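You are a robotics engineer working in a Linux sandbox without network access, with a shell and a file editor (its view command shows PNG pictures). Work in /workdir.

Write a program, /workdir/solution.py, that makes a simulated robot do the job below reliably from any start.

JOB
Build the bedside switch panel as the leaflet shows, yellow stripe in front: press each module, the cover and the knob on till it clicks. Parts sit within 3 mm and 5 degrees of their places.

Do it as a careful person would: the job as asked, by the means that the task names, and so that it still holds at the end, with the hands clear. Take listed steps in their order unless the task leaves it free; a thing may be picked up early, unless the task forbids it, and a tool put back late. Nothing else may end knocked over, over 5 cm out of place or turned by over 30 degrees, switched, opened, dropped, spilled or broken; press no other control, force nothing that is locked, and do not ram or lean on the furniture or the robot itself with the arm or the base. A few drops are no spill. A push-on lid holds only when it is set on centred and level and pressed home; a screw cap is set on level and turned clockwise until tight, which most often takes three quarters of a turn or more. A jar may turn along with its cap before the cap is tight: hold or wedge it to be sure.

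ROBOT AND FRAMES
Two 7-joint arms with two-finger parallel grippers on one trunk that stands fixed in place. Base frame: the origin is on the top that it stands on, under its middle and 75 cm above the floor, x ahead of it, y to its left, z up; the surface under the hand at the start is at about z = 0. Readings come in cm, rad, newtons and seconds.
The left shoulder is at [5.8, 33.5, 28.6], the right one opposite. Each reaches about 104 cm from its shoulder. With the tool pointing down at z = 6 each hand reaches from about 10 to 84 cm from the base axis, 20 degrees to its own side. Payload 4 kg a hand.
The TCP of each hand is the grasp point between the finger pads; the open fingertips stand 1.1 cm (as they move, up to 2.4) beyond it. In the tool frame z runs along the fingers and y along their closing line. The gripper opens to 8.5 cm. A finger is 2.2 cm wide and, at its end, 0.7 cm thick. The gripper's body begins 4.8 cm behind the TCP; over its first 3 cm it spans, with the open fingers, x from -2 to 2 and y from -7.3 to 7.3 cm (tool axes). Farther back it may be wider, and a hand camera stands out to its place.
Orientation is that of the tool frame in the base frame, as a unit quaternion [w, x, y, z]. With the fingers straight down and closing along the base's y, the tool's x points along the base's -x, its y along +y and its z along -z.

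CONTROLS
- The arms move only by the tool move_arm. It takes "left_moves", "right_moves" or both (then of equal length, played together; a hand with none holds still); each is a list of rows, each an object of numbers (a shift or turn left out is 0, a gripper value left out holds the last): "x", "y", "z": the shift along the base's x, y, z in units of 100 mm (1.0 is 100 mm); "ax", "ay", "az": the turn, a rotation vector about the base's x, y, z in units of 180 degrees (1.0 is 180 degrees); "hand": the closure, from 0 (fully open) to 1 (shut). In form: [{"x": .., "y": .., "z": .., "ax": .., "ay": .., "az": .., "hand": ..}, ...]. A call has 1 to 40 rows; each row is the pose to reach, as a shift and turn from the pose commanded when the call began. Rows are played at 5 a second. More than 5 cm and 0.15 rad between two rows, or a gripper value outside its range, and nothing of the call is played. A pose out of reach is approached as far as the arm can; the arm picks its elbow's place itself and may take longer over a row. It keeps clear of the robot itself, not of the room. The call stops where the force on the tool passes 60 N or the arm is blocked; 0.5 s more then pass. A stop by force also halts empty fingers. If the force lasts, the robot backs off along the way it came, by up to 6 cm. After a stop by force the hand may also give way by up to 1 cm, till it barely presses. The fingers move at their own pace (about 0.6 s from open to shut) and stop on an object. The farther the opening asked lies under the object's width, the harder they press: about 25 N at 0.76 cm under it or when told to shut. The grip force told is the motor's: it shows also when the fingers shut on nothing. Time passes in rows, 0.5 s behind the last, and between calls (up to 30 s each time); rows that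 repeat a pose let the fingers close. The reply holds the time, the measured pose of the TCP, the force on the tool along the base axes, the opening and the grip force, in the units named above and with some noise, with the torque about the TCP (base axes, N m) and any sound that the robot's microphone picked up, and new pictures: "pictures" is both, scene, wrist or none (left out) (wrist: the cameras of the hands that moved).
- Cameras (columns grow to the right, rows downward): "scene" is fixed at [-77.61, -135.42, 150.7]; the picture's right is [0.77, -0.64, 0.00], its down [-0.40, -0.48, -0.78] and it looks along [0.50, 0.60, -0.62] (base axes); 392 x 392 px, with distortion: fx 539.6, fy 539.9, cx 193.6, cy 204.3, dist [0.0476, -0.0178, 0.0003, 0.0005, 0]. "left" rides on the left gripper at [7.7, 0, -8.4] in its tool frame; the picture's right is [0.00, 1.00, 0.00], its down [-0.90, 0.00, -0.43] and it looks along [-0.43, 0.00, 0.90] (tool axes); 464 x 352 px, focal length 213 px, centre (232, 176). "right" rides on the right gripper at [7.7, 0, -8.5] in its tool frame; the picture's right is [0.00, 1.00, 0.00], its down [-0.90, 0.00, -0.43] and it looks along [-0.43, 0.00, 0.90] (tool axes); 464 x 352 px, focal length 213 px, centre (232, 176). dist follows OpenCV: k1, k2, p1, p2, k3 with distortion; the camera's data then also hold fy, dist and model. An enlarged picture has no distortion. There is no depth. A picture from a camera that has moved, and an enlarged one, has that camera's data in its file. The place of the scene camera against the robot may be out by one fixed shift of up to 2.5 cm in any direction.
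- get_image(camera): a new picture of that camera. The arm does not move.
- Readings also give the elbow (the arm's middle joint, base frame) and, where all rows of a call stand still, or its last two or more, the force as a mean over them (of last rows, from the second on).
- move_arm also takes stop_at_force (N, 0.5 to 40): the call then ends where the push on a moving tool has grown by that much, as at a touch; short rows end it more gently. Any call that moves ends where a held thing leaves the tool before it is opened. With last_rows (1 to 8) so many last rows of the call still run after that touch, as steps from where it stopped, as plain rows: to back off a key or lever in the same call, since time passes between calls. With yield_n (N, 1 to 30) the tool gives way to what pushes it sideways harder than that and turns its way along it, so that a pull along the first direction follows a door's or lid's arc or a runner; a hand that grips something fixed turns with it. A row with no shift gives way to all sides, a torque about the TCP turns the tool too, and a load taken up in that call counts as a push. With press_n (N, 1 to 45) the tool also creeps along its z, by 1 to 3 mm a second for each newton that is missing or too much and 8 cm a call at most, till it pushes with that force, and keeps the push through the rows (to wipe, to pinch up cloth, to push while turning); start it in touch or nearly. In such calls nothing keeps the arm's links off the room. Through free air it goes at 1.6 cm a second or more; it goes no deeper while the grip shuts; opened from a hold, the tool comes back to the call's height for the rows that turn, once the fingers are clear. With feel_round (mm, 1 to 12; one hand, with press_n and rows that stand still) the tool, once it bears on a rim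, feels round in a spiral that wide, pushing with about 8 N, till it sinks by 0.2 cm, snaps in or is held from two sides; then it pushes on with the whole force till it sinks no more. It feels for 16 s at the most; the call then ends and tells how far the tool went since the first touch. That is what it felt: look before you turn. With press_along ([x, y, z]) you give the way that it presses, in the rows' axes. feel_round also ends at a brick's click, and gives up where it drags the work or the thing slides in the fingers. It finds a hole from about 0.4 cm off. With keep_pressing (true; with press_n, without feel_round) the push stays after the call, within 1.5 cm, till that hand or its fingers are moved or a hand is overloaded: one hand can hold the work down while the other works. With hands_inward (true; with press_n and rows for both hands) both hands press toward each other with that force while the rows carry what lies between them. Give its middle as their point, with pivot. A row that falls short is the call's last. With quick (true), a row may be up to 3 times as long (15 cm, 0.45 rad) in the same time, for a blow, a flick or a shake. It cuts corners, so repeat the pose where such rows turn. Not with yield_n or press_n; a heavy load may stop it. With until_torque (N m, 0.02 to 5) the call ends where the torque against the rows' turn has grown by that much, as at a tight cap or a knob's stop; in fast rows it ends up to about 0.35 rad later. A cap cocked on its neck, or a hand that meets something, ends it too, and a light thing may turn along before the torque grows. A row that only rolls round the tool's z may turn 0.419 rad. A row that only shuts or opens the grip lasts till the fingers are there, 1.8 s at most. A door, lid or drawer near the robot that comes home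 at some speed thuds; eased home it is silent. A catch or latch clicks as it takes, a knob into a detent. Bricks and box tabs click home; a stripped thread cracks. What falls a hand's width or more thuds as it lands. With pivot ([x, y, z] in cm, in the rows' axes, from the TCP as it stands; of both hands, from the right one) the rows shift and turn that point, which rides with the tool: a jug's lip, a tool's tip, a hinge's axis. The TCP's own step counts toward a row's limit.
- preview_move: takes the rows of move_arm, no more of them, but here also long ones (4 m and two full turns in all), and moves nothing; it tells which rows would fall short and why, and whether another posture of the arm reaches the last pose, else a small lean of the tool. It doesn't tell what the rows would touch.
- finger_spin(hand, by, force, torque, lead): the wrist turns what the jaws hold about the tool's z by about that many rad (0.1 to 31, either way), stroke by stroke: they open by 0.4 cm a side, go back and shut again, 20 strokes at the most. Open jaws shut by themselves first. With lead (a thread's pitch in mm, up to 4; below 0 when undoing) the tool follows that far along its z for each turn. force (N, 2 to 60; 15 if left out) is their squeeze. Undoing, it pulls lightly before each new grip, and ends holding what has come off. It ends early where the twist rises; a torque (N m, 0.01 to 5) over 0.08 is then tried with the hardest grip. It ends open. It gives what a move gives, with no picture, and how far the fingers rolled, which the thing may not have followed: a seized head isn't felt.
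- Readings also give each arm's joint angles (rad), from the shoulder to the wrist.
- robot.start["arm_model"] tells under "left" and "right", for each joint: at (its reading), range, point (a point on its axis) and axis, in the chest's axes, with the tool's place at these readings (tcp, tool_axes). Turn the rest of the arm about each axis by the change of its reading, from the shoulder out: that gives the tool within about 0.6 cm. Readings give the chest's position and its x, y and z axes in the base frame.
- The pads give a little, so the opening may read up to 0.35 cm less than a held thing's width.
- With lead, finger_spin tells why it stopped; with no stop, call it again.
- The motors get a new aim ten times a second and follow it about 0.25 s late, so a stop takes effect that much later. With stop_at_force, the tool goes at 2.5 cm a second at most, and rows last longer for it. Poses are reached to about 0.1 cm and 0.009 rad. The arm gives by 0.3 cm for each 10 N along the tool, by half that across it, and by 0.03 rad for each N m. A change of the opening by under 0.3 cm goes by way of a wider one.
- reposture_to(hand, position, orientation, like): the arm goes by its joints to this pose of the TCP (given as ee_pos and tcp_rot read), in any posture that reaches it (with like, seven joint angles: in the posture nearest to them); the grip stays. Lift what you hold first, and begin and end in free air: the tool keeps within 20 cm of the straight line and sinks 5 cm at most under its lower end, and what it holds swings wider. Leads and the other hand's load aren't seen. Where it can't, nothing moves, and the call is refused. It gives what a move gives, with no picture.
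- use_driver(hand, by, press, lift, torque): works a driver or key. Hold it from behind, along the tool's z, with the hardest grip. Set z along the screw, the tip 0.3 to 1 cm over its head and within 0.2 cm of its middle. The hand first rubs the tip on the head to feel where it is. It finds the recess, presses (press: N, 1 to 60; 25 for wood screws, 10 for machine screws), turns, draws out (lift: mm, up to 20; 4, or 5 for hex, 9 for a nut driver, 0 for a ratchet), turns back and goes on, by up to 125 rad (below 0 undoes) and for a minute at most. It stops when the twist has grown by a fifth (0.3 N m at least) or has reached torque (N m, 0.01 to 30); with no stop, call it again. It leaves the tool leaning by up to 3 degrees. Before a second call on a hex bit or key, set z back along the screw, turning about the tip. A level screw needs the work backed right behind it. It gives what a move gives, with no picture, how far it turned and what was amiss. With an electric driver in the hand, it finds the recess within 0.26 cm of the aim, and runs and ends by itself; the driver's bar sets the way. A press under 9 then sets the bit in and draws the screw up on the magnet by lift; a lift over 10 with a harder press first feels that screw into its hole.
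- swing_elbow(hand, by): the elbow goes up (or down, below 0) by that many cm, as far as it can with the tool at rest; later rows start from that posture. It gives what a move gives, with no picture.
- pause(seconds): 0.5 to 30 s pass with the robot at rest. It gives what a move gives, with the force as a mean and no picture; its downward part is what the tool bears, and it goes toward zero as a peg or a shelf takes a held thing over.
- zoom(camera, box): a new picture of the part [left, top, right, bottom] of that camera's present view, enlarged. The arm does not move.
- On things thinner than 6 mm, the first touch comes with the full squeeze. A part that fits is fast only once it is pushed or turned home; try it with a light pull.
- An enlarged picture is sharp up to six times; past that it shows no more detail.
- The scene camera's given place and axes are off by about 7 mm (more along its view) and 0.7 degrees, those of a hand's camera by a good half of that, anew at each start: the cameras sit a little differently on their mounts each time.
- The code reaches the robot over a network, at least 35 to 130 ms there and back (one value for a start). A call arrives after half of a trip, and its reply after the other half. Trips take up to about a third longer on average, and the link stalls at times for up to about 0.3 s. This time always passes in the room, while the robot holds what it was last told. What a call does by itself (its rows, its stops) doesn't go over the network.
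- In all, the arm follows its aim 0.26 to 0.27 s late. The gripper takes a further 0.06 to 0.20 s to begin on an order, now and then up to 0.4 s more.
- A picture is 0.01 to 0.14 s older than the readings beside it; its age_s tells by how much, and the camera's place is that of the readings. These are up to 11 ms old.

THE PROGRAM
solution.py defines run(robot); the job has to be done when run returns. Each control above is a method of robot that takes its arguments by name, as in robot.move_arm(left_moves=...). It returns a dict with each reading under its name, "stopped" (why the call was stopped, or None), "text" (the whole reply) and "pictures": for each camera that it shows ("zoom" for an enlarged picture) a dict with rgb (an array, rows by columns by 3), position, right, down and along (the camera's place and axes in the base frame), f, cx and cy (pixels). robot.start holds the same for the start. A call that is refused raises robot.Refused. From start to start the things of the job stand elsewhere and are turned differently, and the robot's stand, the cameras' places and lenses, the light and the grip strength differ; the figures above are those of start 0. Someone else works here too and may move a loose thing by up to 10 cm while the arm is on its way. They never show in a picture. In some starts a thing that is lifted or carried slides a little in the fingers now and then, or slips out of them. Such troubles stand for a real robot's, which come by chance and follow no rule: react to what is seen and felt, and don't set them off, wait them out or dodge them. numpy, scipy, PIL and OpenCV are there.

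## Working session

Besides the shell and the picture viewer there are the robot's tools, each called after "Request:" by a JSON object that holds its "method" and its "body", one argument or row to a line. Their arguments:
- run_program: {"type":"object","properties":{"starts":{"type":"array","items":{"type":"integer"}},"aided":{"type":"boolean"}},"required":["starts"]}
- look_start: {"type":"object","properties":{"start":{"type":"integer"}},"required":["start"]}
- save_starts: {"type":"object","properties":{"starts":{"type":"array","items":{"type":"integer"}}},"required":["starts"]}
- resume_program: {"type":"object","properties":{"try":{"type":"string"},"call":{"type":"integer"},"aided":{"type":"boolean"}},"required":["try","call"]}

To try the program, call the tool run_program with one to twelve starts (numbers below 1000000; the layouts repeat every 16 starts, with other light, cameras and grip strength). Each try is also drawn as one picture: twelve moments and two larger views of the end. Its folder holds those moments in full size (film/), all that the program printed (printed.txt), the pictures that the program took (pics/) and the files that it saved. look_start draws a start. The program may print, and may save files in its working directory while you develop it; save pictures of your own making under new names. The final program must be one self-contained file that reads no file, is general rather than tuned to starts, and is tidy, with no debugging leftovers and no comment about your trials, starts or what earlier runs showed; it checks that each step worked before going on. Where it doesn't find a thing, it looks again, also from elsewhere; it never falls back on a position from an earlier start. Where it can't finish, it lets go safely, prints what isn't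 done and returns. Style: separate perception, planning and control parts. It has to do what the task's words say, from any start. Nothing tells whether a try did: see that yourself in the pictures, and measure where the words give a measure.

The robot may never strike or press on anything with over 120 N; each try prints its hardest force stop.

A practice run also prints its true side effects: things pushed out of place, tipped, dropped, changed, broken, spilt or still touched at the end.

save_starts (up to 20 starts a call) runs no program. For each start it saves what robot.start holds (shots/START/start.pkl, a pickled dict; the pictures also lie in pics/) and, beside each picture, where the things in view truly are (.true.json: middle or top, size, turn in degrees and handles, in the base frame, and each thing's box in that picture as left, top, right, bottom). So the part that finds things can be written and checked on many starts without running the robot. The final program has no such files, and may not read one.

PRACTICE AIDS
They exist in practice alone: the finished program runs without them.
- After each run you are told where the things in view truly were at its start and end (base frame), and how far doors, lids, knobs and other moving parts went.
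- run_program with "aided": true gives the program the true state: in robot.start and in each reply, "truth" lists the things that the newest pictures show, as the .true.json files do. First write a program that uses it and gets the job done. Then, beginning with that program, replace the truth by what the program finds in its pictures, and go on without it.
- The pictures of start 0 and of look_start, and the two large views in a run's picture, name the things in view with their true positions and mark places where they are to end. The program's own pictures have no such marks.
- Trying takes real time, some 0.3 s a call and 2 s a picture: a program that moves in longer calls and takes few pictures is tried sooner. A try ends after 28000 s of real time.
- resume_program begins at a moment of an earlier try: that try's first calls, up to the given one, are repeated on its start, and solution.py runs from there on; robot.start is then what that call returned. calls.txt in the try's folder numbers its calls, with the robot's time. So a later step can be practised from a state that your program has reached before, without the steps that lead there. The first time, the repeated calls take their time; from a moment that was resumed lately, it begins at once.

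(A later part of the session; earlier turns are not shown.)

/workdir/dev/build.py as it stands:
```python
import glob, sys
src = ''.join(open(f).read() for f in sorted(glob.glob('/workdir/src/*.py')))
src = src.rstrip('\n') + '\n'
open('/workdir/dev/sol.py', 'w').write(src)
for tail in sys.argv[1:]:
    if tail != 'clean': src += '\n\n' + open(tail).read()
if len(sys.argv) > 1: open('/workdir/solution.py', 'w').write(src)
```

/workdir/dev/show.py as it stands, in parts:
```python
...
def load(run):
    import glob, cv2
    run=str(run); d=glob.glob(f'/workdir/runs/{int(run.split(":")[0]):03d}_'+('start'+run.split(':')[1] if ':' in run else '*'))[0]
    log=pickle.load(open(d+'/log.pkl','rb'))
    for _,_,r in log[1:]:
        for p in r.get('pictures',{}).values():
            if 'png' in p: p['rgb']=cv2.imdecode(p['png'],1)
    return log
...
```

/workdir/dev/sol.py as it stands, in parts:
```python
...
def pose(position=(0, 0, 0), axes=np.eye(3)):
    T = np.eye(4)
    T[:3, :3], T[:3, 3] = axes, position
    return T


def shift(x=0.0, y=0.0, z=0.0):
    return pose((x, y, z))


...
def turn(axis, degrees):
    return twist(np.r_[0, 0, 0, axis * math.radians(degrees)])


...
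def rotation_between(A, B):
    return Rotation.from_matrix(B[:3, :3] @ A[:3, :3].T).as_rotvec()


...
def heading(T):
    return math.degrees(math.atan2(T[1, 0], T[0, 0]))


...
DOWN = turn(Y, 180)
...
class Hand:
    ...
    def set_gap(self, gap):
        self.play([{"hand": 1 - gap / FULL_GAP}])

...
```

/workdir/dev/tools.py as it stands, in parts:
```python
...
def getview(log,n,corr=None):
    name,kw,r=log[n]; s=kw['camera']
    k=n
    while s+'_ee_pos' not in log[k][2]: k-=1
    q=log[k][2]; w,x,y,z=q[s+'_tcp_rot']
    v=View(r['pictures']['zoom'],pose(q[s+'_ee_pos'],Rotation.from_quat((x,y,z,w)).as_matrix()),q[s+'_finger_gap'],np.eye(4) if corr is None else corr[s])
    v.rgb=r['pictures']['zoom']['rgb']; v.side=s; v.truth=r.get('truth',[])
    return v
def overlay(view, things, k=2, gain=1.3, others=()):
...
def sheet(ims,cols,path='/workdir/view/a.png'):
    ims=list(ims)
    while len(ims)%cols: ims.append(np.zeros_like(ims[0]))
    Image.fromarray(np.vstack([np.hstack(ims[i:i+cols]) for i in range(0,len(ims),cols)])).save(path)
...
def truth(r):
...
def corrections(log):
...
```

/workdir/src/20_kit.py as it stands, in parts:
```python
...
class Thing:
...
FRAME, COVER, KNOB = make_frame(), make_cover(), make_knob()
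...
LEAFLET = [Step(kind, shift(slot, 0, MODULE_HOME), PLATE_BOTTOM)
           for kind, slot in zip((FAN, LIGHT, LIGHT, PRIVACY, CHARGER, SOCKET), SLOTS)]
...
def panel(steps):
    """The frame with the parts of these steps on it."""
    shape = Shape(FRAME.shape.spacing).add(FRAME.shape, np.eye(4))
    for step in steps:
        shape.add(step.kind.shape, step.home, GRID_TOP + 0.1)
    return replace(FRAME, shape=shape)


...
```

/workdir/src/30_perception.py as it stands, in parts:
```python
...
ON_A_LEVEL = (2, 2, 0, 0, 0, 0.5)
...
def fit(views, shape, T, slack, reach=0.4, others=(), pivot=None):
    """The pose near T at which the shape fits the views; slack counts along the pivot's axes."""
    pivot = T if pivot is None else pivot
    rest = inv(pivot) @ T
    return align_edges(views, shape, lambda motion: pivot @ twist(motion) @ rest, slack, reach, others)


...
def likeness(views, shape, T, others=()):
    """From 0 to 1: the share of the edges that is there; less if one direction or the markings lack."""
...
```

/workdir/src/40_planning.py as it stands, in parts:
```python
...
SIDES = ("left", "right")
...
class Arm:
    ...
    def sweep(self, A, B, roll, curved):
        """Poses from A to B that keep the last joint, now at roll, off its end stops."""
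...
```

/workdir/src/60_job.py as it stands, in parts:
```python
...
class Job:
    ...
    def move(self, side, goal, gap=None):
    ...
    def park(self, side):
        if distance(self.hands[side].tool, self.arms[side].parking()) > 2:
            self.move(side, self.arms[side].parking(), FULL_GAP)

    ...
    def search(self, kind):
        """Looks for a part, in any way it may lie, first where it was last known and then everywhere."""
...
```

```bash
cd /workdir && wc -l runs/012_start*/notes.txt && head -c 14000 runs/012_start6/notes.txt
```

```text
  442 runs/012_start0/notes.txt
   94 runs/012_start12/notes.txt
  137 runs/012_start6/notes.txt
  673 total
[35]   survey -> three@[ 17.1  -22.04   0.8 ],-90,0,s0.95 cover@[ 26.13 -26.98   1.55],90,0,s0.94 fan m@[17.09 22.05  0.8 ],-90,0,s0.93 light@[26.09 18.98  0.8 ],-90,0,s0.93 light@[17.17 32.05  0.8 ],-90,0,s0.92 knob@[ 17.15 -32.02   0.8 ],2,0,s0.91 charg@[26.14 25.49  0.8 ],90,0,s0.91 priva@[26.18 32.    0.8 ],-90,0,s0.79
[35] pick right fan m@[17.09 22.05  0.8 ],-90,0,s0.93 g(w=4.48,c=0.0,lean=0) 
[39]    re fan m@[17.12 21.99  0.88],-90,0,s0.93 0.09
[42]    re fan m@[17.11 22.03  0.86],-90,0,s0.93 0.03
[46]   look_at_load -> fan m@[21.14  6.72  5.9 ],-89,1,s0.93  
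[46]    frame frame@[21.14 -0.    0.  ],-90,0,s0.87
[52]      [21.0, 6.81, 6.14] F=[-0.8, -1.3, 12.7] gap=4.47 snap  
[56]    placed fan m@[-0.05 -0.01  0.12],0,0,s0.97
[56]    frame frame@[2.113e+01 1.000e-02 0.000e+00],-90,0,s0.93
[56]    placed fan m@[-0.04 -0.    0.12],0,0,s0.97
[56] pick right light@[26.09 18.98  0.8 ],-90,0,s0.93 g(w=4.48,c=0.0,lean=0) 
[58]    re light@[26.1  19.    0.89],-90,0,s0.93 0.09
[61]    re light@[26.11 19.02  0.86],-90,0,s0.93 0.04
[65]   look_at_load -> light@[21.22  3.37  6.13],-90,0,s0.87  
[65]    frame frame@[ 2.113e+01 -1.000e-02  0.000e+00],-90,0,s0.94
[69]      [21.03, 3.09, 6.08] F=[-0.9, -1.5, 18.3] gap=4.47 snap  
[73]    placed light@[-0.06 -0.01  0.12],0,0,s0.88
[73]    frame frame@[ 2.111e+01 -1.000e-02  0.000e+00],-90,0,s0.95
[73]    placed light@[-0.06  0.01  0.12],0,0,s0.89
[73] pick right light@[17.17 32.05  0.8 ],-90,0,s0.92 g(w=4.48,c=0.0,lean=12) 
[75]    re light@[17.13 32.02  0.91],-90,0,s0.92 0.11
[76]      [17.18, 29.91, 11.88] F=[0.1, 0.4, -0.7] gap=5.45   REACH
[77]      [17.16, 29.93, 11.64] F=[0.3, 0.7, -0.1] gap=5.45   REACH
[78]    re light@[17.15 32.03  0.93],-90,0,s0.92 0.03
[80] SETBACK the light module was not gripped
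[80] search light
[84]   search -> priva@[26.14 31.91  0.8 ],90,0,s1.00 light@[17.13 31.99  0.8 ],-90,0,s1.00 three@[ 17.1  -22.04   0.8 ],-90,0,s0.95 charg@[26.1  25.42  0.8 ],90,0,s0.94 cover@[ 26.13 -26.98   1.55],90,0,s0.94 knob@[ 17.15 -32.02   0.8 ],2,0,s0.91
[84] pick left light@[17.13 31.99  0.8 ],-90,0,s1.00 g(w=4.48,c=0.0,lean=45) 
[86]    re light@[17.18 32.01  0.88],-90,0,s1.00 0.1
[89]    re light@[17.17 32.07  0.89],-91,1,s1.00 0.08
[93]   look_at_load -> light@[21.28  1.32  5.97],-89,5,s0.88  
[93]    frame frame@[21.13  0.1   0.  ],-90,0,s0.90
[96]   look_at_load -> light@[21.12  0.94  6.3 ],-90,10,s0.90  
[96]    frame frame@[21.14  0.14  0.  ],-90,0,s0.85
[99]   look_at_load -> light@[21.15  1.23  6.34],-90,1,s0.86  
[99]    frame frame@[21.08 -4.34  0.  ],-91,0,s0.66
[99] SETBACK the left arm has no clear way
[99] SETBACK the left arm has no clear way
[99] SETBACK the left arm has no clear way
[99] put_back 
[99] set_down 
[102]   look_at_load -> light@[15.96 29.8   3.87],-91,0,s0.83  
[104]      [15.9, 26.85, 4.58] F=[0.2, 0.7, 0.6] gap=4.52   the force on the tool changed by as much as  
[106] search light
[108]   search -> priva@[26.14 31.91  0.8 ],90,0,s1.00 light@[15.97 29.7   0.8 ],-89,0,s0.97 three@[ 17.1  -22.04   0.8 ],-90,0,s0.95 charg@[26.1  25.42  0.8 ],90,0,s0.94 cover@[ 26.13 -26.98   1.55],90,0,s0.94 knob@[ 17.15 -32.02   0.8 ],2,0,s0.91
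[108] pick left light@[15.97 29.7   0.8 ],-89,0,s0.97 g(w=4.48,c=0.0,lean=45) 
[110]    re light@[16.   29.67  0.91],-88,0,s0.97 0.12
[113]    re light@[15.99 29.75  0.88],-89,1,s0.97 0.09
[117]   look_at_load -> light@[21.31 -3.12  6.2 ],-92,1,s0.85  
[117]    frame frame@[21.49 -4.64  0.  ],-87,0,s0.84
[120]   look_at_load -> light@[21.43 -3.43  6.18],-87,6,s0.83  
[120]    frame frame@[21.49 -4.65  0.  ],-87,0,s0.83
[123]   look_at_load -> light@[21.42 -3.31  6.23],-88,1,s0.83  
[123]    frame frame@[21.45 -4.57  0.  ],-87,0,s0.84
[125]      [21.4, -5.67, 7.47] F=[0.5, 2.0, 1.1] gap=4.49   the force on the tool changed by as much as  
[125] SETBACK the light module does not go in
[128]   look_at_load -> light@[21.35 -3.76  6.29],-87,1,s0.84  
[128]    frame frame@[21.49 -4.59  0.  ],-87,0,s0.84
[137]    placed light@[0.08 0.02 0.08],-0,1,s0.91
[137] SETBACK the frame is no longer where it was
[137] find_frame 
[146]    frame frame@[21.38 -2.51  0.  ],-88,0,s0.93
[146]    placed light@[ 0.01 -0.06  0.35],0,0,s0.24
[146]   look_at_place -> 
[146] search light
[164]   search -> priva@[26.14 31.91  0.8 ],90,0,s1.00 three@[ 17.1  -22.04   0.8 ],-90,0,s0.95 charg@[26.1  25.42  0.8 ],90,0,s0.94 cover@[ 26.13 -26.98   1.55],90,0,s0.94 knob@[ 17.15 -32.02   0.8 ],2,0,s0.91 light@[21.74 -3.62  1.57],-91,8,s0.64
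[164] pick right light@[21.74 -3.62  1.57],-91,8,s0.64 g(w=4.48,c=1.0,lean=0) 
[167]    re light@[21.36 -3.64  1.46],-87,0,s0.64 0.45
[170]    re light@[21.41 -3.62  1.39],-87,0,s0.64 0.1
[174]   look_at_load -> light@[21.55 -0.52  5.32],-87,20,s0.64  
[174]    frame frame@[21.36 -2.53  0.  ],-87,0,s0.96
[177]   look_at_load -> light@[21.42 -1.97  7.05],-86,20,s0.87  
[177]    frame frame@[21.34 -2.53  0.  ],-87,0,s0.96
[180]   look_at_load -> light@[21.23 -1.51  6.14],-87,0,s0.86  
[180]    frame frame@[21.36 -2.52  0.  ],-87,0,s0.95
[183]      [21.04, -1.71, 6.77] F=[0.6, 0.6, 0.5] gap=4.15 snap : the force on the tool changed by as much as 
[187]    placed light@[-0.03  0.    0.17],-1,1,s0.87
[187]    frame frame@[21.37 -2.52  0.  ],-87,0,s0.98
[187]    placed light@[-0.03 -0.    0.17],-1,1,s0.88
[187] pick right priva@[26.14 31.91  0.8 ],90,0,s1.00 g(w=4.48,c=0.0,lean=0) 
[190] SETBACK the privacy module is no longer where it was
[190] search priva
[194]   search -> three@[ 17.1  -22.04   0.8 ],-90,0,s0.95 charg@[26.12 25.52  0.8 ],90,0,s0.95 cover@[ 26.13 -26.98   1.55],90,0,s0.94 knob@[ 17.15 -32.02   0.8 ],2,0,s0.91 priva@[26.16 32.    0.8 ],-91,0,s0.88
[194] pick right priva@[26.16 32.    0.8 ],-91,0,s0.88 g(w=4.48,c=1.0,lean=12) 
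[198]    re priva@[26.11 32.    0.86],-90,0,s0.88 0.07
[201]    re priva@[26.12 31.99  0.84],-90,0,s0.88 0.04
[205]   look_at_load -> priva@[21.56 -3.57  6.04],-87,0,s0.95  
[205]    frame frame@[21.36 -2.53  0.  ],-87,0,s0.93
[211]      [21.37, -4.43, 6.45] F=[-0.1, -0.3, 0.5] gap=4.52 snap : the force on the tool changed by as much as 
[215]    placed priva@[-0.02  0.01  0.19],0,1,s0.97
[215]    frame frame@[21.35 -2.5   0.  ],-87,0,s0.90
[215]    placed priva@[-0.    0.02  0.19],-0,0,s0.97
[215] pick right charg@[26.12 25.52  0.8 ],90,0,s0.95 g(w=4.48,c=0.0,lean=0) 
[217]    re charg@[26.12 25.5   0.87],90,0,s0.95 0.08
[220]    re charg@[26.11 25.53  0.86],90,0,s0.95 0.03
[225]   look_at_load -> charg@[21.6  -5.95  6.09],-87,0,s0.95  
[225]    frame frame@[21.32 -2.54  0.  ],-87,0,s0.89
[230]      [21.48, -6.14, 6.14] F=[-0.8, 0.8, -0.1] gap=4.47 snap : the force on the tool changed by as much as 
[234]    placed charg@[0.04 0.02 0.12],0,1,s0.93
[234]    frame frame@[21.32 -2.56  0.  ],-87,0,s0.91
[234]    placed charg@[0.02 0.03 0.12],0,1,s0.93
[234] pick left three@[ 17.1  -22.04   0.8 ],-90,0,s0.95 g(w=4.48,c=0.0,lean=0) 
[239]    re three@[ 17.17 -22.05   0.97],-90,0,s0.95 0.19
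[242]    re three@[ 17.16 -22.05   0.9 ],-91,0,s0.95 0.07
[246]   look_at_load -> three@[21.85 -9.21  6.1 ],-87,1,s0.85  
[246]    frame frame@[21.48 -2.49  0.  ],-88,0,s0.90
[252]      [21.6, -9.3, 6.16] F=[-1.7, -1.6, -0.2] gap=4.5 snap  the force on the tool changed by as much as  
[256]    placed three@[0.08 0.03 0.14],-0,0,s0.98
[256]    frame frame@[21.5 -2.5  0. ],-88,0,s0.93
[256]    placed three@[ 0.07 -0.    0.15],-0,0,s0.98
[256] pick left cover@[ 26.13 -26.98   1.55],90,0,s0.94 g(w=5.90,c=0.0,lean=0) 
[258]    re cover@[ 26.19 -26.96   1.6 ],90,0,s0.94 0.19
[261]    re cover@[ 26.18 -26.97   1.63],90,0,s0.94 0.06
[265]   look_at_load -> cover@[21.61 -2.62  6.03],93,2,s0.74  
[265]    frame frame@[21.46 -2.51  0.  ],-88,0,s0.80
[270]      [21.37, -4.11, 6.53] F=[0.2, -0.4, -0.9] gap=5.93   the force on the tool changed by as much as  
[271]      [21.33, -3.95, 5.64] F=[-2.5, 5.4, 8.7] gap=5.93 snap  
[275]    placed cover@[-0.01 -0.02  0.01],-0,0,s0.92
[275]    frame frame@[21.46 -2.5   0.  ],-88,0,s0.89
[275]    placed cover@[-0.   -0.01  0.01],-0,0,s0.91
[275] pick left knob@[ 17.15 -32.02   0.8 ],2,0,s0.91 g(w=2.60,c=0.0,lean=12) 
[276]      [18.49, -27.19, 10.7] F=[-0.5, 0.2, -0.6] gap=3.59   REACH
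[276] SETBACK the left arm was stopped on its way
[276] pick left knob@[ 17.15 -32.02   0.8 ],2,0,s0.91 g(w=2.60,c=0.0,lean=12) 
[279]    re knob@[ 17.01 -32.03   0.71],-14,0,s0.91 0.47
[282]    re knob@[ 17.01 -32.01   0.75],-33,0,s0.91 0.43
[286]   look_at_load -> knob@[21.34  4.36  6.61],2,1,s1.00  
[286]    frame frame@[21.31 -2.51  0.  ],-88,0,s0.79
[294]    placed knob@[ 0.01 -0.02  0.19],-0,1,s0.92
[294]    frame frame@[21.29 -2.54  0.  ],-88,0,s0.80
[294]    placed knob@[-0.01 -0.02  0.15],0,1,s0.92
[294] press knob
[296]      [21.0, 4.2, 8.61] F=[0.1, 0.6, 1.4] gap=0.02 snap  the force on the tool changed by as much as  
[297]   press -> 
[304]    frame frame@[21.35 -2.52  0.  ],-87,0,s0.87
[304]    placed knob@[-0.    0.01  0.07],0,0,s0.89
[304]   look_at_place -> knob@[21.06  4.23  4.67],-87,0,s0.89
```

```bash
cd /workdir && sed -n 1,75p runs/012_start0/notes.txt | cut -c1-260; echo ......; grep -c . runs/012_start0/notes.txt; tail -60 runs/012_start0/notes.txt | cut -c1-200 | head -5
```

```text
[34]   survey -> light@[22.07 32.07  0.8 ],-90,0,s0.95 cover@[ 31.06 -26.96   1.59],90,1,s0.94 fan m@[22.06 22.07  0.8 ],-90,0,s0.94 knob@[ 22.04 -31.94   0.8 ],-3,0,s0.93 light@[31.06 19.06  0.8 ],-90,0,s0.93 three@[ 22.05 -21.94   0.8 ],-90,0,s0.93 charg@[29
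[34] pick right fan m@[22.06 22.07  0.8 ],-90,0,s0.94 g(w=4.48,c=0.0,lean=0) 
[38]    re fan m@[22.03 22.05  0.85],-90,0,s0.94 0.06
[41]    re fan m@[22.04 22.02  0.87],-90,0,s0.94 0.04
[45]   look_at_load -> fan m@[24.84  6.52  5.95],-92,0,s0.94  
[45]    frame frame@[24.6  -0.21  0.  ],-91,0,s0.85
[51]      [24.67, 6.5, 6.22] F=[-2.9, -2.3, 13.6] gap=4.54 snap  
[55]    placed fan m@[-0.04  0.    0.12],-0,0,s0.98
[55]    frame frame@[24.59 -0.21  0.  ],-91,0,s0.91
[55]    placed fan m@[-0.04  0.    0.12],-0,0,s0.98
[55] pick left light@[31.06 19.06  0.8 ],-90,0,s0.93 g(w=4.48,c=0.0,lean=0) 
[58]    re light@[31.13 19.05  0.91],-90,0,s0.93 0.11
[61] SETBACK the light module is no longer where it was
[62] search light
[64]   search -> priva@[29.41 31.06  0.8 ],-52,0,s0.97 charg@[29.6  24.66  0.8 ],158,0,s0.96 light@[23.64 19.86  0.8 ],-86,0,s0.95 light@[22.07 32.07  0.8 ],-90,0,s0.95 cover@[ 31.06 -26.96   1.59],90,1,s0.94 knob@[ 22.04 -31.94   0.8 ],-3,0,s0.93 three@[ 22.0
[64] pick right light@[23.64 19.86  0.8 ],-86,0,s0.95 g(w=4.48,c=0.0,lean=0) 
[68]    re light@[23.6  19.86  0.89],-86,0,s0.95 0.1
[71]    re light@[23.57 19.84  0.87],-86,0,s0.95 0.02
[75]   look_at_load -> light@[24.71  3.35  5.92],-92,0,s0.92  
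[75]    frame frame@[24.6  -0.24  0.  ],-91,0,s0.94
[81]      [24.65, 2.83, 6.28] F=[-0.4, 1.4, 0.2] gap=4.47 snap : the force on the tool changed by as much as 
[85]    placed light@[-0.05  0.03  0.13],0,0,s0.96
[85]    frame frame@[24.61 -0.24  0.  ],-91,0,s0.96
[85]    placed light@[-0.05  0.02  0.13],0,0,s0.96
[85] pick right light@[22.07 32.07  0.8 ],-90,0,s0.95 g(w=4.48,c=0.0,lean=12) 
[87]    re light@[22.03 32.04  0.89],-90,0,s0.95 0.1
[90]    re light@[22.04 32.02  0.86],-90,0,s0.95 0.04
[92]      [23.92, 7.02, 10.93] F=[-0.4, 1.1, -0.3] gap=0.0  : the held thing left the tool; the commanded 
[92] SETBACK the light module slipped out of the fingers
[92] search light
[99]   search -> priva@[29.41 31.06  0.8 ],-52,0,s0.97 cover@[ 31.06 -26.96   1.59],90,1,s0.94 knob@[ 22.04 -31.94   0.8 ],-3,0,s0.93 three@[ 22.05 -21.94   0.8 ],-90,0,s0.93 charg@[29.59 24.65  0.8 ],158,0,s0.89 light@[22.69 22.14  1.66],-90,84,s0.86
[99] pick right light@[22.69 22.14  1.66],-90,84,s0.86 g(w=4.48,c=0.0,lean=90) 
[103]    re light@[22.66 22.15  1.77],-90,85,s0.86 0.11
[106]    re light@[22.68 22.14  1.78],-86,85,s0.86 0.03
[107] set_down 
[110]   look_at_load -> light@[21.78 20.88  4.8 ],85,93,s0.97  
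[112]      [21.67, 18.42, 3.7] F=[-0.1, 0.5, 0.1] gap=4.53  : the force on the tool changed by as much as 
[114] search light
[122]   search -> priva@[29.41 31.06  0.8 ],-52,0,s0.97 cover@[ 31.06 -26.96   1.59],90,1,s0.94 knob@[ 22.04 -31.94   0.8 ],-3,0,s0.93 three@[ 22.05 -21.94   0.8 ],-90,0,s0.93 charg@[29.59 24.64  0.8 ],158,0,s0.92 light@[21.74 21.13  1.65],91,84,s0.85
[122] pick right light@[21.74 21.13  1.65],91,84,s0.85 g(w=4.48,c=0.0,lean=90) 
[126]    re light@[21.69 21.15  1.76],90,85,s0.85 0.11
[129]    re light@[21.7  21.11  1.68],81,83,s0.85 0.11
[130] set_down 
[133]   look_at_load -> light@[21.83 20.77  4.68],90,90,s0.91  
[135]      [21.51, 18.33, 4.33] F=[-0.7, -1.0, 0.3] gap=4.52  : the force on the tool changed by as much as 
[137] search light
[145]   search -> priva@[29.41 31.06  0.8 ],-52,0,s0.97 cover@[ 31.06 -26.96   1.59],90,1,s0.94 charg@[29.59 24.62  0.8 ],158,0,s0.94 knob@[ 22.04 -31.94   0.8 ],-3,0,s0.93 three@[ 22.05 -21.94   0.8 ],-90,0,s0.93 light@[21.6  21.12  1.69],-92,84,s0.79
[145] pick right light@[21.6  21.12  1.69],-92,84,s0.79 g(w=4.48,c=0.0,lean=90) 
[149]    re light@[21.56 21.11  1.73],-88,85,s0.79 0.06
[152]    re light@[21.57 21.12  1.77],-95,85,s0.79 0.05
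[153] set_down 
[156]   look_at_load -> light@[21.68 21.05  4.63],115,91,s0.93  
[158]      [21.62, 18.23, 3.75] F=[0.5, 0.8, 0.5] gap=4.48  : the force on the tool changed by as much as 
[160] search light
[174]   search -> priva@[29.41 31.06  0.8 ],-52,0,s0.97 cover@[ 31.06 -26.96   1.59],90,1,s0.94 charg@[29.59 24.62  0.8 ],158,0,s0.94 knob@[ 22.04 -31.94   0.8 ],-3,0,s0.93 three@[ 22.05 -21.94   0.8 ],-90,0,s0.93 light@[21.73 21.05  1.76],-88,84,s0.83
[174] pick right light@[21.73 21.05  1.76],-88,84,s0.83 g(w=4.48,c=0.0,lean=90) 
[178]    re light@[21.64 21.08  1.75],-89,85,s0.83 0.1
[181]    re light@[21.66 21.08  1.75],-95,85,s0.83 0.04
[182] set_down 
[185]   look_at_load -> light@[21.8  20.81  4.95],125,91,s0.89  
[187]      [21.58, 18.43, 3.49] F=[0.4, -0.6, 1.5] gap=4.45  : the force on the tool changed by as much as 
[189] SETBACK no way was found to grip the light module
[189] search light
[198]   search -> priva@[29.41 31.06  0.8 ],-52,0,s0.97 cover@[ 31.06 -26.96   1.59],90,1,s0.94 charg@[29.59 24.62  0.8 ],158,0,s0.94 knob@[ 22.04 -31.94   0.8 ],-3,0,s0.93 three@[ 22.05 -21.94   0.8 ],-90,0,s0.93 light@[21.68 21.08  1.66],-92,84,s0.80
[198] pick right light@[21.68 21.08  1.66],-92,84,s0.80 g(w=4.48,c=0.0,lean=90) 
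[202]    re light@[21.64 21.11  1.75],-88,85,s0.80 0.11
[205]    re light@[21.62 21.09  1.78],-97,85,s0.80 0.05
[206] set_down 
[209]   look_at_load -> light@[21.77 20.83  4.81],163,90,s0.90  
[211]      [21.56, 18.42, 3.61] F=[0.8, 0.7, 0.4] gap=4.48  : the force on the tool changed by as much as 
[213] search light
[222]   search -> priva@[29.41 31.06  0.8 ],-52,0,s0.97 cover@[ 31.06 -26.96   1.59],90,1,s0.94 charg@[29.59 24.62  0.8 ],158,0,s0.94 knob@[ 22.04 -31.94   0.8 ],-3,0,s0.93 three@[ 22.05 -21.94   0.8 ],-90,0,s0.93 light@[21.68 21.16  1.66],88,84,s0.81
[222] pick right light@[21.68 21.16  1.66],88,84,s0.81 g(w=4.48,c=0.0,lean=90) 
[226]    re light@[21.61 21.18  1.74],90,85,s0.81 0.09
[229]    re light@[21.64 21.17  1.72],88,85,s0.81 0.04
......
442
[1153]   look_at_load -> light@[21.61 21.08  4.64],131,90,s0.90  
[1155]      [21.59, 18.2, 4.31] F=[0.7, -0.2, 0.6] gap=4.5  : the force on the tool changed by as much as 
[1157] search light
[1165]   search -> priva@[29.41 31.06  0.8 ],-52,0,s0.97 charg@[29.58 24.66  0.8 ],158,0,s0.95 cover@[ 31.06 -26.96   1.59],90,1,s0.94 knob@[ 22.04 -31.94   0.8 ],-3,0,s0.93 three@[ 22.05 -21.94   0.8
[1165] pick right light@[21.64 21.06  1.68],-94,84,s0.83 g(w=4.48,c=0.0,lean=90) 
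```

```bash
cd /workdir && ls dev; grep -l preview dev/*.py; cd dev; python3 - <<'E'
import show
log=show.load('12:6')
for n in (76,77,276): print(n, log[n][2]['text'][:900],'\n')
E
grep -rh -i "preview\|short" /workdir/runs/00[2-7]*/printed.txt | cut -c1-400 | head -12
```

```text
base.py
build.py
ed.py
eng.py
fitall.py
fitdims.py
fitframe.py
fitmods.py
kin.py
mont.py
mount0L.pkl
mount0Lb.pkl
rect.py
show.py
sol.py
sol_old.py
t2.py
t3.py
t_bias.py
t_close.py
t_find.py
t_plan.py
t_reg.py
tail_rec.py
tools.py
76 time_s: 184.7
left_ee_pos: [40.85, 39.93, 43.94]
left_tcp_rot: [0.0, 1.0, 0.0, 0.0]
left_wrist_force: [-0.5, 0.7, -0.3]
left_wrist_torque: [0.03, -0.01, -0.01]
left_finger_gap: 8.53
left_grip_force: 0.0
left_joint angles: [0.435, 0.112, 0.745, 1.34, -0.077, 1.719, 0.297]
left_elbow: [11.06, 31.34, 70.34]
right_ee_pos: [17.18, 29.91, 11.88]
right_tcp_rot: [-0.073, 0.704, 0.703, 0.073]
right_wrist_force: [0.1, 0.4, -0.7]
right_wrist_torque: [-0.05, -0.02, -0.01]
right_finger_gap: 5.45
right_grip_force: 0.0
right_joint angles: [1.201, 0.836, -0.337, 1.274, 0.283, 0.869, 0.002]
right_elbow: [17.8, -4.4, 56.74]
right hand out of reach, approached as far as the arm can: row 1 (row 1: the arm would meet the robot's body; short by 1.8 cm and 0.0 rad)
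right joints allow a turn about the tool's z of: [0.0, -0.175]
chest position: [0.01, -0.0, 28.58]
chest axes: [[1.0, 0.0, 0.0], [0.0, 1.0, 0.0], [ 

77 time_s: 185.8
left_ee_pos: [40.85, 39.93, 43.94]
left_tcp_rot: [0.0, 1.0, 0.0, 0.0]
left_wrist_force: [0.1, 0.4, -0.9]
left_wrist_torque: [0.03, -0.02, 0.0]
left_finger_gap: 8.53
left_grip_force: 0.1
left_joint angles: [0.435, 0.112, 0.745, 1.34, -0.077, 1.719, 0.297]
left_elbow: [11.06, 31.34, 70.34]
right_ee_pos: [17.16, 29.93, 11.64]
right_tcp_rot: [-0.074, 0.704, 0.703, 0.073]
right_wrist_force: [0.3, 0.7, -0.1]
right_wrist_torque: [0.01, -0.02, 0.0]
right_finger_gap: 5.45
right_grip_force: 0.1
right_joint angles: [1.201, 0.84, -0.337, 1.276, 0.283, 0.866, 0.0]
right_elbow: [17.64, -4.1, 57.04]
right hand out of reach, approached as far as the arm can: row 2 (row 2: the arm would meet the robot's body; short by 0.4 cm and 0.0 rad)
right joints allow a turn about the tool's z of: [0.0, -0.175]
chest position: [0.01, -0.0, 28.58]
chest axes: [[1.0, 0.0, 0.0], [0.0, 1.0, 0.0], [0.0, 0.0 

276 time_s: 588.0
left_ee_pos: [18.49, -27.19, 10.7]
left_tcp_rot: [-0.076, -0.538, 0.839, -0.041]
left_wrist_force: [-0.5, 0.2, -0.6]
left_wrist_torque: [-0.01, 0.0, 0.02]
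left_finger_gap: 3.59
left_grip_force: 0.1
left_joint angles: [1.37, 0.815, 0.126, 1.302, -0.269, 0.922, 0.864]
left_elbow: [12.88, 3.11, 57.73]
left hand out of reach, approached as far as the arm can: row 10 (row 10: the arm would meet the other arm; short by 3.1 cm and 0.07 rad)
right_ee_pos: [40.98, -40.01, 43.94]
right_tcp_rot: [0.002, 1.0, -0.003, 0.0]
right_wrist_force: [-0.2, 0.1, -0.5]
right_wrist_torque: [0.01, 0.01, -0.03]
right_finger_gap: 8.48
right_grip_force: 0.0
right_joint angles: [1.953, -0.182, 1.974, 1.347, 0.171, 1.721, 0.047]
right_elbow: [9.81, -39.09, 70.24]
left joints allow a turn about the tool's z of: [0.873, -4.363]
chest position: [0.01, -0.0, 28.58]
chest axes: [[1.0, 0.0, 0.0], [0.0, 1.0, 0 

left hand out of reach, approached as far as the arm can: row 5 (row 5: joint 4 at its end (1 is at the shoulder); short by 1.7 cm and 0.017 rad)
mods 0 -10 [23.28 26.   13.94] ee_pos=[26.18, 29.55, 13.65] tcp_rot=[0.096, 0.558, 0.821, -0.074] wrist_force=[0.4, -0.2, 0.0] wrist_torque=[0.01, -0.02, 0.0] finger_gap=8.51 grip_force=0.1 joint angles=[-1.045, 1.239, -2.11, 2.531, 1.026, 1.353, 2.747] elbow=[24.42, 68.11, 42.94] t=38.5 ['left hand out of reach, approached as far as the arm can: row 4 (row 4: joint 4 at its end (1 is at the shoul
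mods 90 -15 [27.   21.35 13.57] ee_pos=[26.46, 29.44, 13.77] tcp_rot=[0.097, 0.533, 0.837, -0.071] wrist_force=[0.1, 0.3, -0.6] wrist_torque=[-0.03, 0.0, -0.04] finger_gap=8.51 grip_force=0.1 joint angles=[-1.272, 0.846, -1.827, 2.527, 0.934, 0.883, 3.072] elbow=[13.96, 63.07, 56.79] t=40.2 ['left hand out of reach, approached as far as the arm can: row 1 (row 1: joint 4, 7 at its end (1 is at the
{'stopped': None, 'text': 'left hand would fall short: row 4, 5, 6, 7 (row 4: joint 4 at its end (1 is at the shoulder); short by 2.8 cm and 0.0 rad; no clear posture reaches the last pose from here; it does with the tool turned by [0.0, 0.524, 0.0] rad about the base axes)', 'left hand would fall short': 'row 4, 5, 6, 7 (row 4: joint 4 at its end (1 is at the shoulder); short by 2.8 cm and 0.0 ra
```

```bash
cd /workdir/dev && export OMP_NUM_THREADS=1 && python3 build.py && python3 show.py 12:6 94 101 t | cut -c1-330 && cat > t2.py <<'E'
from tools import *
log=show.load('12:6'); corr,F=corrections(log)
import pickle; pickle.dump(corr,open('corr_12_6.pkl','wb'))
fr=panel(LEAFLET[:2])
ims=[]
for n,T in ((98,shift(21.08,-4.34)@turn(Z,-91)),(116,shift(21.49,-4.64)@turn(Z,-87))):
    v=getview(log,n,corr); v2=getview(log,n+1,corr)
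    ims+= [overlay(v,[Thing(fr,T)]),overlay(v2,[Thing(fr,T)])]
    tr=[t for t in truth(v.truth) if t.kind is FRAME][0]
    print(tr.pose[:3,3],heading(tr.pose))
    for d in (-4.5,-2.25,0,2.25,4.5):
        U=fit([v,v2],fr.shape,tr.pose@shift(d),ON_A_LEVEL)
        print(n,d,U[:3,3],heading(U),likeness([v,v2],fr.shape,U),likeness([v],fr.shape,U))
sheet(ims,2)
E
python3 t2.py
```

```text
94 move_ l 7  223.6 [20.97, -0.94, 10.41] F [-0.2, 0.1, -0.1] gap 4.52 31.8  
95 zoom left f 213.0 [('switch fr', [21.0, 0.0, 1.8], -90.0, 0), ('fan modul', [21.0, 6.7, 3.5], -90.0, 0), ('light mod', [21.0, 3.4, 3.1], -90.0, 0), ('light mod', [21.0, 1.0, 8.2], -90.0, 4), ('privacy m', [26.0, 32.0, 2.6], -90.0, 0), ('charger m', [26.0, 25.5, 2.5], -90.0, 0), ('fan knob', [17.0, -32.0, 1.6], -90.0, 0), ('co
96 zoom left f 491.9 [('switch fr', [21.0, 0.0, 1.8], -90.0, 0), ('fan modul', [21.0, 6.7, 3.5], -90.0, 0), ('light mod', [21.0, 3.4, 3.1], -90.0, 0), ('light mod', [21.0, 1.0, 8.2], -90.0, 4), ('privacy m', [26.0, 32.0, 2.6], -90.0, 0), ('charger m', [26.0, 25.5, 2.5], -90.0, 0), ('fan knob', [17.0, -32.0, 1.6], -90.0, 0), ('co
97 move_ l 8  226.1 [21.02, -1.36, 10.06] F [0.8, -0.7, -1.0] gap 4.52 32.0  
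98 zoom left f 213.0 [('switch fr', [21.0, 0.0, 1.8], -90.0, 0), ('fan modul', [21.0, 6.7, 3.5], -90.0, 0), ('light mod', [21.0, 3.4, 3.1], -90.0, 0), ('light mod', [21.0, 0.9, 8.2], -91.0, 15), ('privacy m', [26.0, 32.0, 2.6], -90.0, 0), ('charger m', [26.0, 25.5, 2.5], -90.0, 0), ('fan knob', [17.0, -32.0, 1.6], -90.0, 0), ('c
99 zoom left f 464.8 [('switch fr', [21.0, 0.0, 1.8], -90.0, 0), ('fan modul', [21.0, 6.7, 3.5], -90.0, 0), ('light mod', [21.0, 3.4, 3.1], -90.0, 0), ('light mod', [21.0, 0.9, 8.2], -91.0, 15), ('privacy m', [26.0, 32.0, 2.6], -90.0, 0), ('charger m', [26.0, 25.5, 2.5], -90.0, 0), ('fan knob', [17.0, -32.0, 1.6], -90.0, 0), ('c
100 move_ l 16  231.3 [15.8, 27.15, 7.54] F [-0.1, -0.8, -0.7] gap 4.52 32.1  
101 zoom left f 213.0 [('switch fr', [21.0, 0.0, 1.8], -90.0, 0), ('fan modul', [21.0, 6.7, 3.5], -90.0, 0), ('light mod', [21.0, 3.4, 3.1], -90.0, 0), ('light mod', [15.8, 29.5, 5.7], -91.0, 15), ('privacy m', [26.0, 32.0, 2.6], -90.0, 0), ('charger m', [26.0, 25.5, 2.5], -90.0, 0), ('fan knob', [17.0, -32.0, 1.6], -90.0, 0), (
[21.  0.  0.] -90.0
98 -4.5 [21.1   4.73  0.  ] -90.2095685739067 0.4138282387190683 0.48163723016540505
98 -2.25 [21.09  2.17  0.  ] -90.1775409490484 0.5057142857142858 0.5236818588025022
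98 0 [21.08  0.23  0.  ] -90.18400161521788 0.5681285570806829 0.6022623051054723
98 2.25 [21.07 -2.01  0.  ] -90.21129547830573 0.6025570776255708 0.5841647891857097
98 4.5 [21.08 -4.34  0.  ] -90.76256320188207 0.659119496855346 0.5873626373626375
[21.2 -2.5  0. ] -87.0
116 -4.5 [21.19  2.1   0.  ] -87.39031706358799 0.47369542066027687 0.5136642498605688
116 -2.25 [21.29 -0.14  0.  ] -87.4072306533319 0.4754629629629629 0.47401746724890836
116 0 [21.39 -2.4   0.  ] -87.41793520932369 0.6755077658303466 0.6865470852017939
116 2.25 [21.49 -4.64  0.  ] -87.45001340752678 0.7431840655459812 0.6928741092636581
116 4.5 [21.59 -6.89  0.  ] -87.47137190290225 0.6276393831553974 0.632946145723337
```

View /workdir/view/a.png

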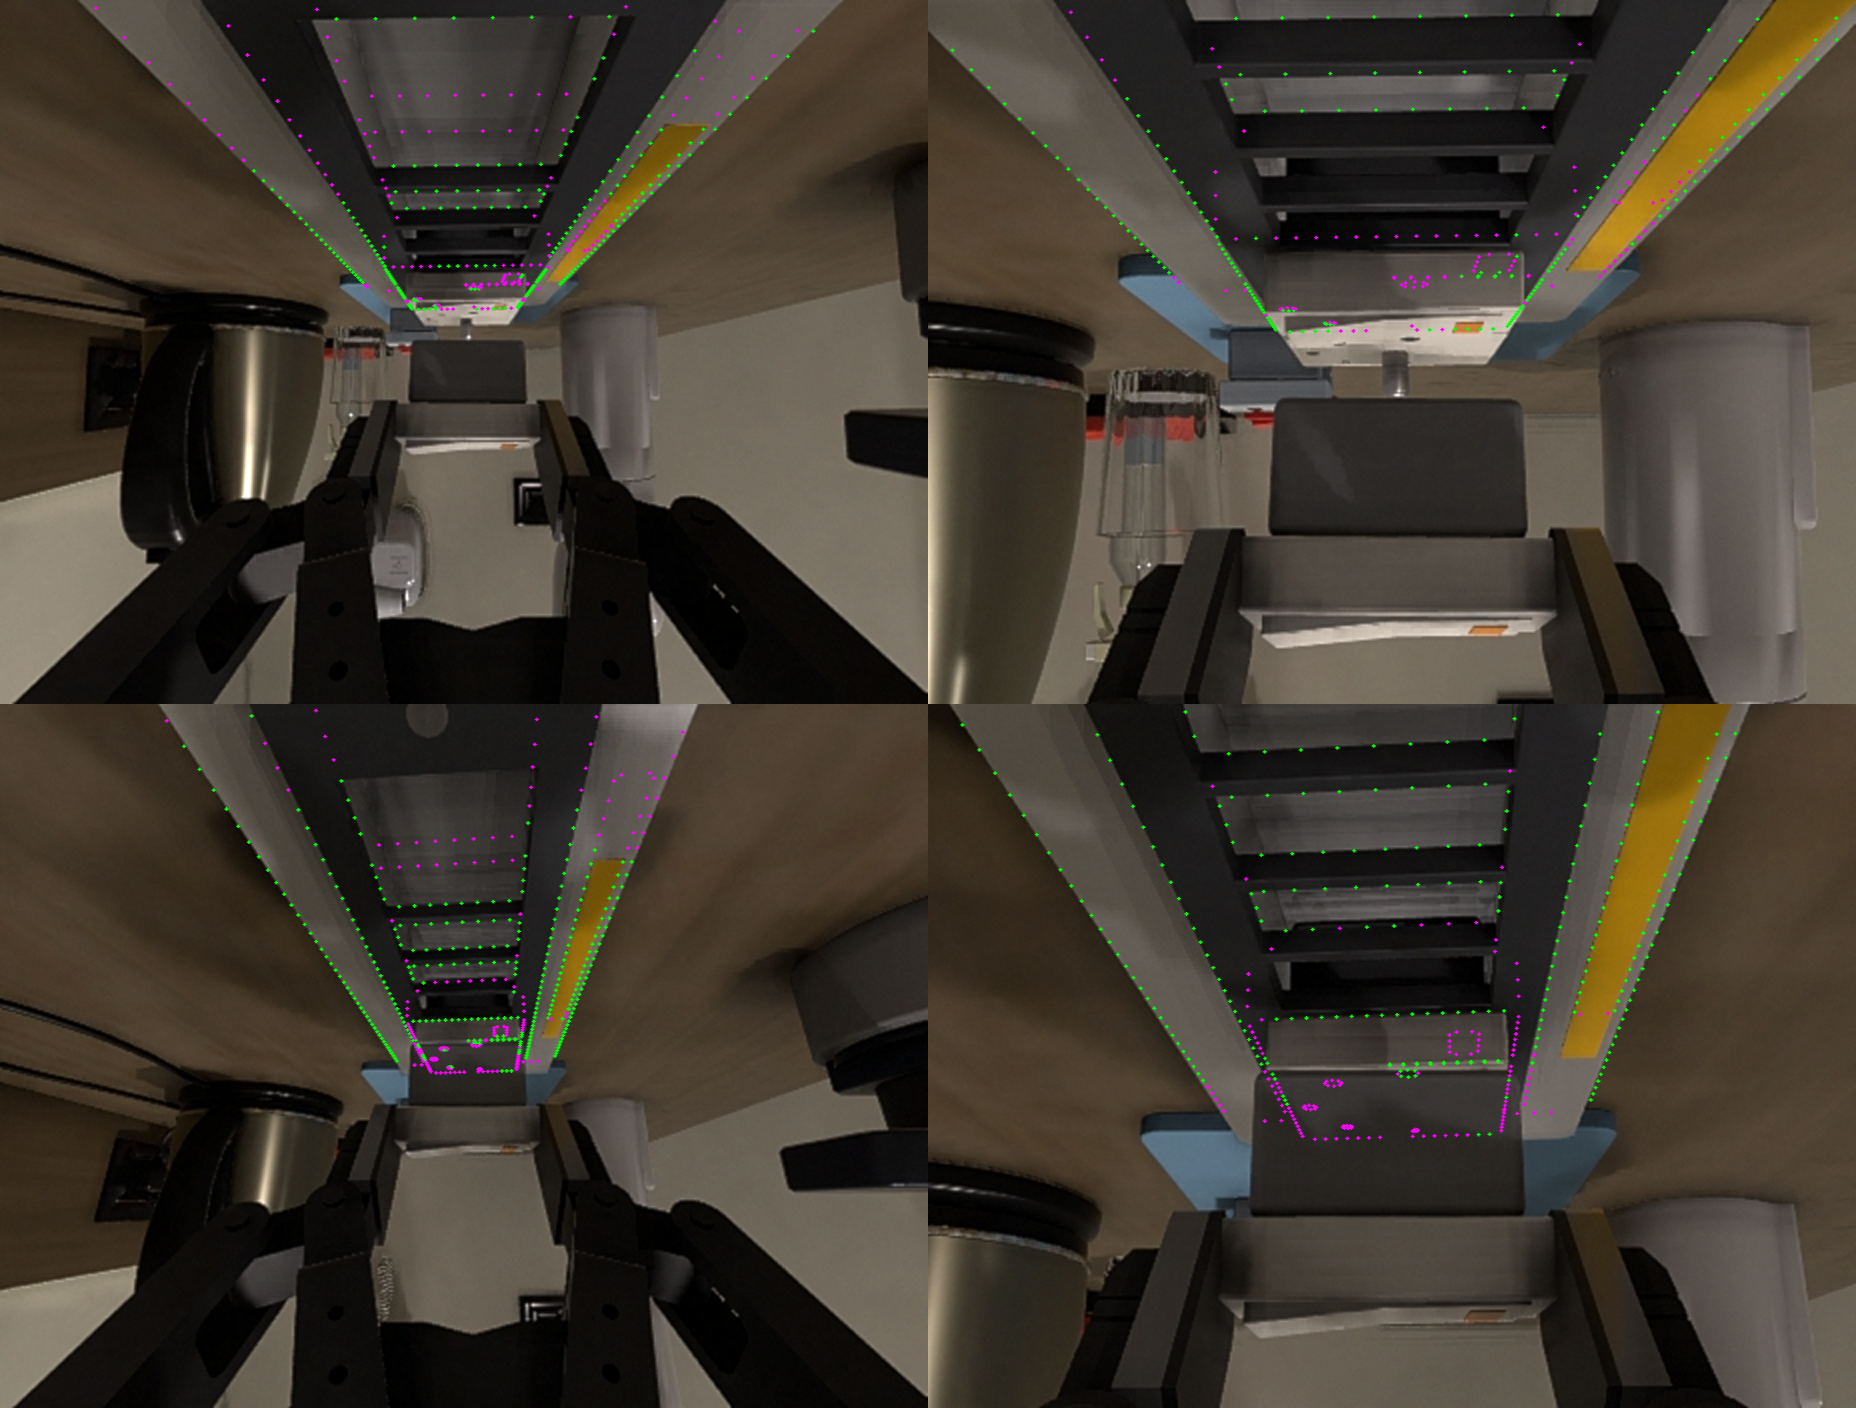

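```bash
cd /workdir/dev && cat > tail_map.py <<'E'
import json, re
def run(robot):
    job = Job(robot)
    for s in SIDES: job.park(s)
    out = []
    for side in SIDES:
        hand, sg = job.hands[side], job.arms[side].sign
        for gap in ((5.5, 8.5, 3.6) if side == 'right' else (5.5,)):
            job.move(side, pose((32, -sg * 15, 20)) @ turn(Z, 180) @ DOWN, gap)
            hand.set_gap(gap)
            for yaw, lean in (((90, 0), (270, 0), (180, 0), (0, 0), (90, 12), (270, 12), (90, -12), (270, -12), (135, 0), (225, 0)) if gap == 5.5 and side == 'right' else ((90, 0), (270, 0))):
                for y, z in itertools.product((18, 26, 32, 37), (4, 11)):
                    R = turn(Z, yaw) @ turn(Y, lean) @ DOWN
                    xs = np.arange(27, 9, -0.5)
                    first = pose((29, -sg * y, z)) @ R
                    via = job.arms[side].sweep(hand.tool, first, hand.roll, False)
                    via = [via[len(via) // 3], via[2 * len(via) // 3], via[-1]]
                    rows = []
                    for T in via + [pose((x, -sg * y, z)) @ R for x in xs]:
                        m = np.r_[(T[:3, 3] - hand.tool[:3, 3]) / 10, rotation_between(hand.tool, T) / math.pi]
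                        rows.append(dict(zip(("x", "y", "z", "ax", "ay", "az"), m.tolist())))
                    try:
                        r = robot.preview_move(**{f'{side}_moves': rows})
                        t = r['text']
                    except robot.Refused as e:
                        t = 'REFUSED ' + str(e); r = {}
                    out.append((side, gap, yaw, lean, y, z, t, sorted(r)))
        job.park(side)
    json.dump(out, open('map.json', 'w'))
    print(len(out), out[0], out[5])
E
python3 build.py tail_map.py
```

```text
(no output)
```

Request:
{"method": "run_program", "body": {
  "starts": [6],
  "aided": true
}}

```text
start 6: the program ran to its end; ended at 56 s after 142 calls; force stops 0; side effects: none; picture: runs/013_start6/film.png
truly, at the start (base frame, cm): switch frame middle [21.0, 0.0, 1.8], turned -90.0 degrees; fan module middle [17.0, 22.0, 3.0], turned -90.0 degrees; light module middle [26.0, 19.0, 2.6], turned -90.0 degrees; light module middle [17.0, 32.0, 2.6], turned -90.0 degrees; privacy module middle [26.0, 32.0, 2.6], turned -90.0 degrees; charger module middle [26.0, 25.5, 2.5], turned -90.0 degrees; fan knob middle [17.0, -32.0, 1.6], turned -90.0 degrees; cover plate middle [26.0, -27.0, 2.1], turned -90.0 degrees; kettle switch middle [42.8, 18.4, 19.7], turned to 0.0 degrees (shut 0.0, open 14.0); kettle lid middle [43.4, 28.6, 19.2], turned to -0.0 degrees (shut 0.0, open 80.0); kettle middle [43.2, 25.8, 10.8], turned -93.0 degrees; switch panel leaflet middle [46.2, -27.5, 13.3], turned -90.0 degrees; kettle base middle [43.3, 28.5, 1.2], turned -93.0 degrees; kettle cord middle [54.2, 15.6, 0.4]; module board middle [21.5, 25.5, 0.4], turned -90.0 degrees; glass middle [35.5, 44.4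, 5.0], turned -70.0 degrees
truly, at the end (base frame, cm): switch frame middle [21.0, 0.0, 1.8], turned -90.0 degrees; fan module middle [17.0, 22.0, 3.0], turned -90.0 degrees; light module middle [26.0, 19.0, 2.6], turned -90.0 degrees; light module middle [17.0, 32.0, 2.6], turned -90.0 degrees; privacy module middle [26.0, 32.0, 2.6], turned -90.0 degrees; charger module middle [26.0, 25.5, 2.5], turned -90.0 degrees; three pin module middle [17.0, -22.0, 2.5], turned -90.0 degrees; fan knob middle [17.0, -32.0, 1.6], turned -90.0 degrees; cover plate middle [26.0, -27.0, 2.1], turned -90.0 degrees; kettle lid middle [43.4, 28.6, 19.2], turned to -0.0 degrees (shut 0.0, open 80.0); lid middle [48.5, -62.0, 21.0], turned -80.0 degrees; kettle switch middle [42.8, 18.4, 19.7], turned to 0.0 degrees (shut 0.0, open 14.0); spray trigger middle [43.7, 58.9, 16.7], turned to -0.0 degrees (shut 0.0, open 20.0); switch panel leaflet middle [46.2, -27.5, 13.3], turned -90.0 degrees; coiled cord middle [37.3, 74.1, 26.4]; kettle middle [43.2, 25.8, 10.8], turned -93.0 degrees
truly, parts that move: kettle switch turns from 0 (shut) to 14 (open) degrees: 0 at the start, 0 to 0 on the way, 0 at the end; kettle lid turns from 0 (shut) to 80 (open) degrees: -0 at the start, -0 to -0 on the way, -0 at the end; spray trigger turns from 0 (shut) to 20 (open) degrees: -0 at the start, -0 to -0 on the way, -0 at the end; middle desk drawer slides from 0 (shut) to 350 (open) mm: 0 at the start, 0 to 0 on the way, 0 at the end
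128 ('left', 5.5, 90, 0, 18, 4, 'every row is in reach', ['every row is in reach', 'pictures', 'stopped', 'text', 'truth']) ('left', 5.5, 90, 0, 32, 11, "left hand would fall short: row 22, 23, 24, 25, 26, 27, 28, 29, 30, 31, 32, 33, 34, 35, 36, 37, 38, 39 (row 22: the arm would meet the robot's body; short by 0.6 cm and 0.0 rad; no clear posture reaches the last pose from here)", ['left hand would fall short', 'pictures', 'stopped', 'text', 'truth'])
```

```bash
cd /workdir/dev && python3 - <<'E'
import json,re,collections
o=json.load(open('/workdir/runs/013_start6/map.json'))
D=collections.defaultdict(list)
for side,gap,yaw,lean,y,z,t,_ in o:
    m=re.search(r'\(row (\d+): ([^;]*); short by ([\d.]+) cm',t)
    if m:
        n=int(m[1]); x=27-0.5*(n-4) if n>3 else 99
        s=f"{x+float(m[3]):4.1f}"+('B' if 'body' in m[2] else 'A' if 'other' in m[2] else 'J'+m[2][6:7])
    else: s='  - '+t[:1]
    D[(side,gap,yaw,lean)].append(f'{s:6}')
print('y,z:',[(y,z) for y in (18,26,32,37) for z in (4,11)])
for k,v in D.items(): print(f'{str(k):26}',' '.join(v))
E
```

```text
y,z: [(18, 4), (18, 11), (26, 4), (26, 11), (32, 4), (32, 11), (37, 4), (37, 11)]
('left', 5.5, 90, 0)         - e    - e  16.3B  16.2A  18.6B  18.6B  18.0B  100.6J4
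('left', 5.5, 270, 0)        - e    - e  14.2A  13.4A  18.6B  18.6B  18.0B  100.6J4
('right', 5.5, 90, 0)        - e    - e  14.2A  13.4A  18.6B  18.6B  99.6J4 100.7J4
('right', 5.5, 270, 0)       - e    - e  16.2B  16.1A  18.6B  18.6B  18.0B  100.7J4
('right', 5.5, 180, 0)       - e    - e  14.4A  14.0A  17.1B  17.2A  16.7B  100.7J4
('right', 5.5, 0, 0)       99.4J7 99.2J7 17.9B  99.5J7 21.5B  21.0B  100.9J7 100.9J7
('right', 5.5, 90, 12)     12.9A    - e  16.5A  16.7A  101.0J4 101.6J4 106.3J4 99.5J4
('right', 5.5, 270, 12)      - e    - e  14.9B  15.5A  18.4B  18.4B  18.5B  18.5B 
('right', 5.5, 90, -12)      - e    - e  12.0B  12.0B  18.4B  18.4B  18.5B  18.5B 
('right', 5.5, 270, -12)   12.5B  13.9A  16.4B  16.4A  101.1J4 101.6J4 106.1J4 99.5J4
('right', 5.5, 135, 0)       - e    - e  14.4A  14.9A  16.6B  16.6A  17.5B  100.8J4
('right', 5.5, 225, 0)       - e    - e  16.4B  16.4B  16.8B  16.8A  16.6B  100.7J4
('right', 8.5, 90, 0)        - e    - e  14.3A  13.4A  19.2B  19.2B  99.7J4 100.9J4
('right', 8.5, 270, 0)       - e    - e  16.2B  16.1A  19.2B  19.2B  18.6B  100.4J4
('right', 3.6, 90, 0)        - e    - e  14.0A  13.3A  18.5B  18.5B  17.9A  100.7J4
('right', 3.6, 270, 0)       - e    - e  16.4B  16.2A  18.6B  18.6B  18.0B  100.5J4
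```

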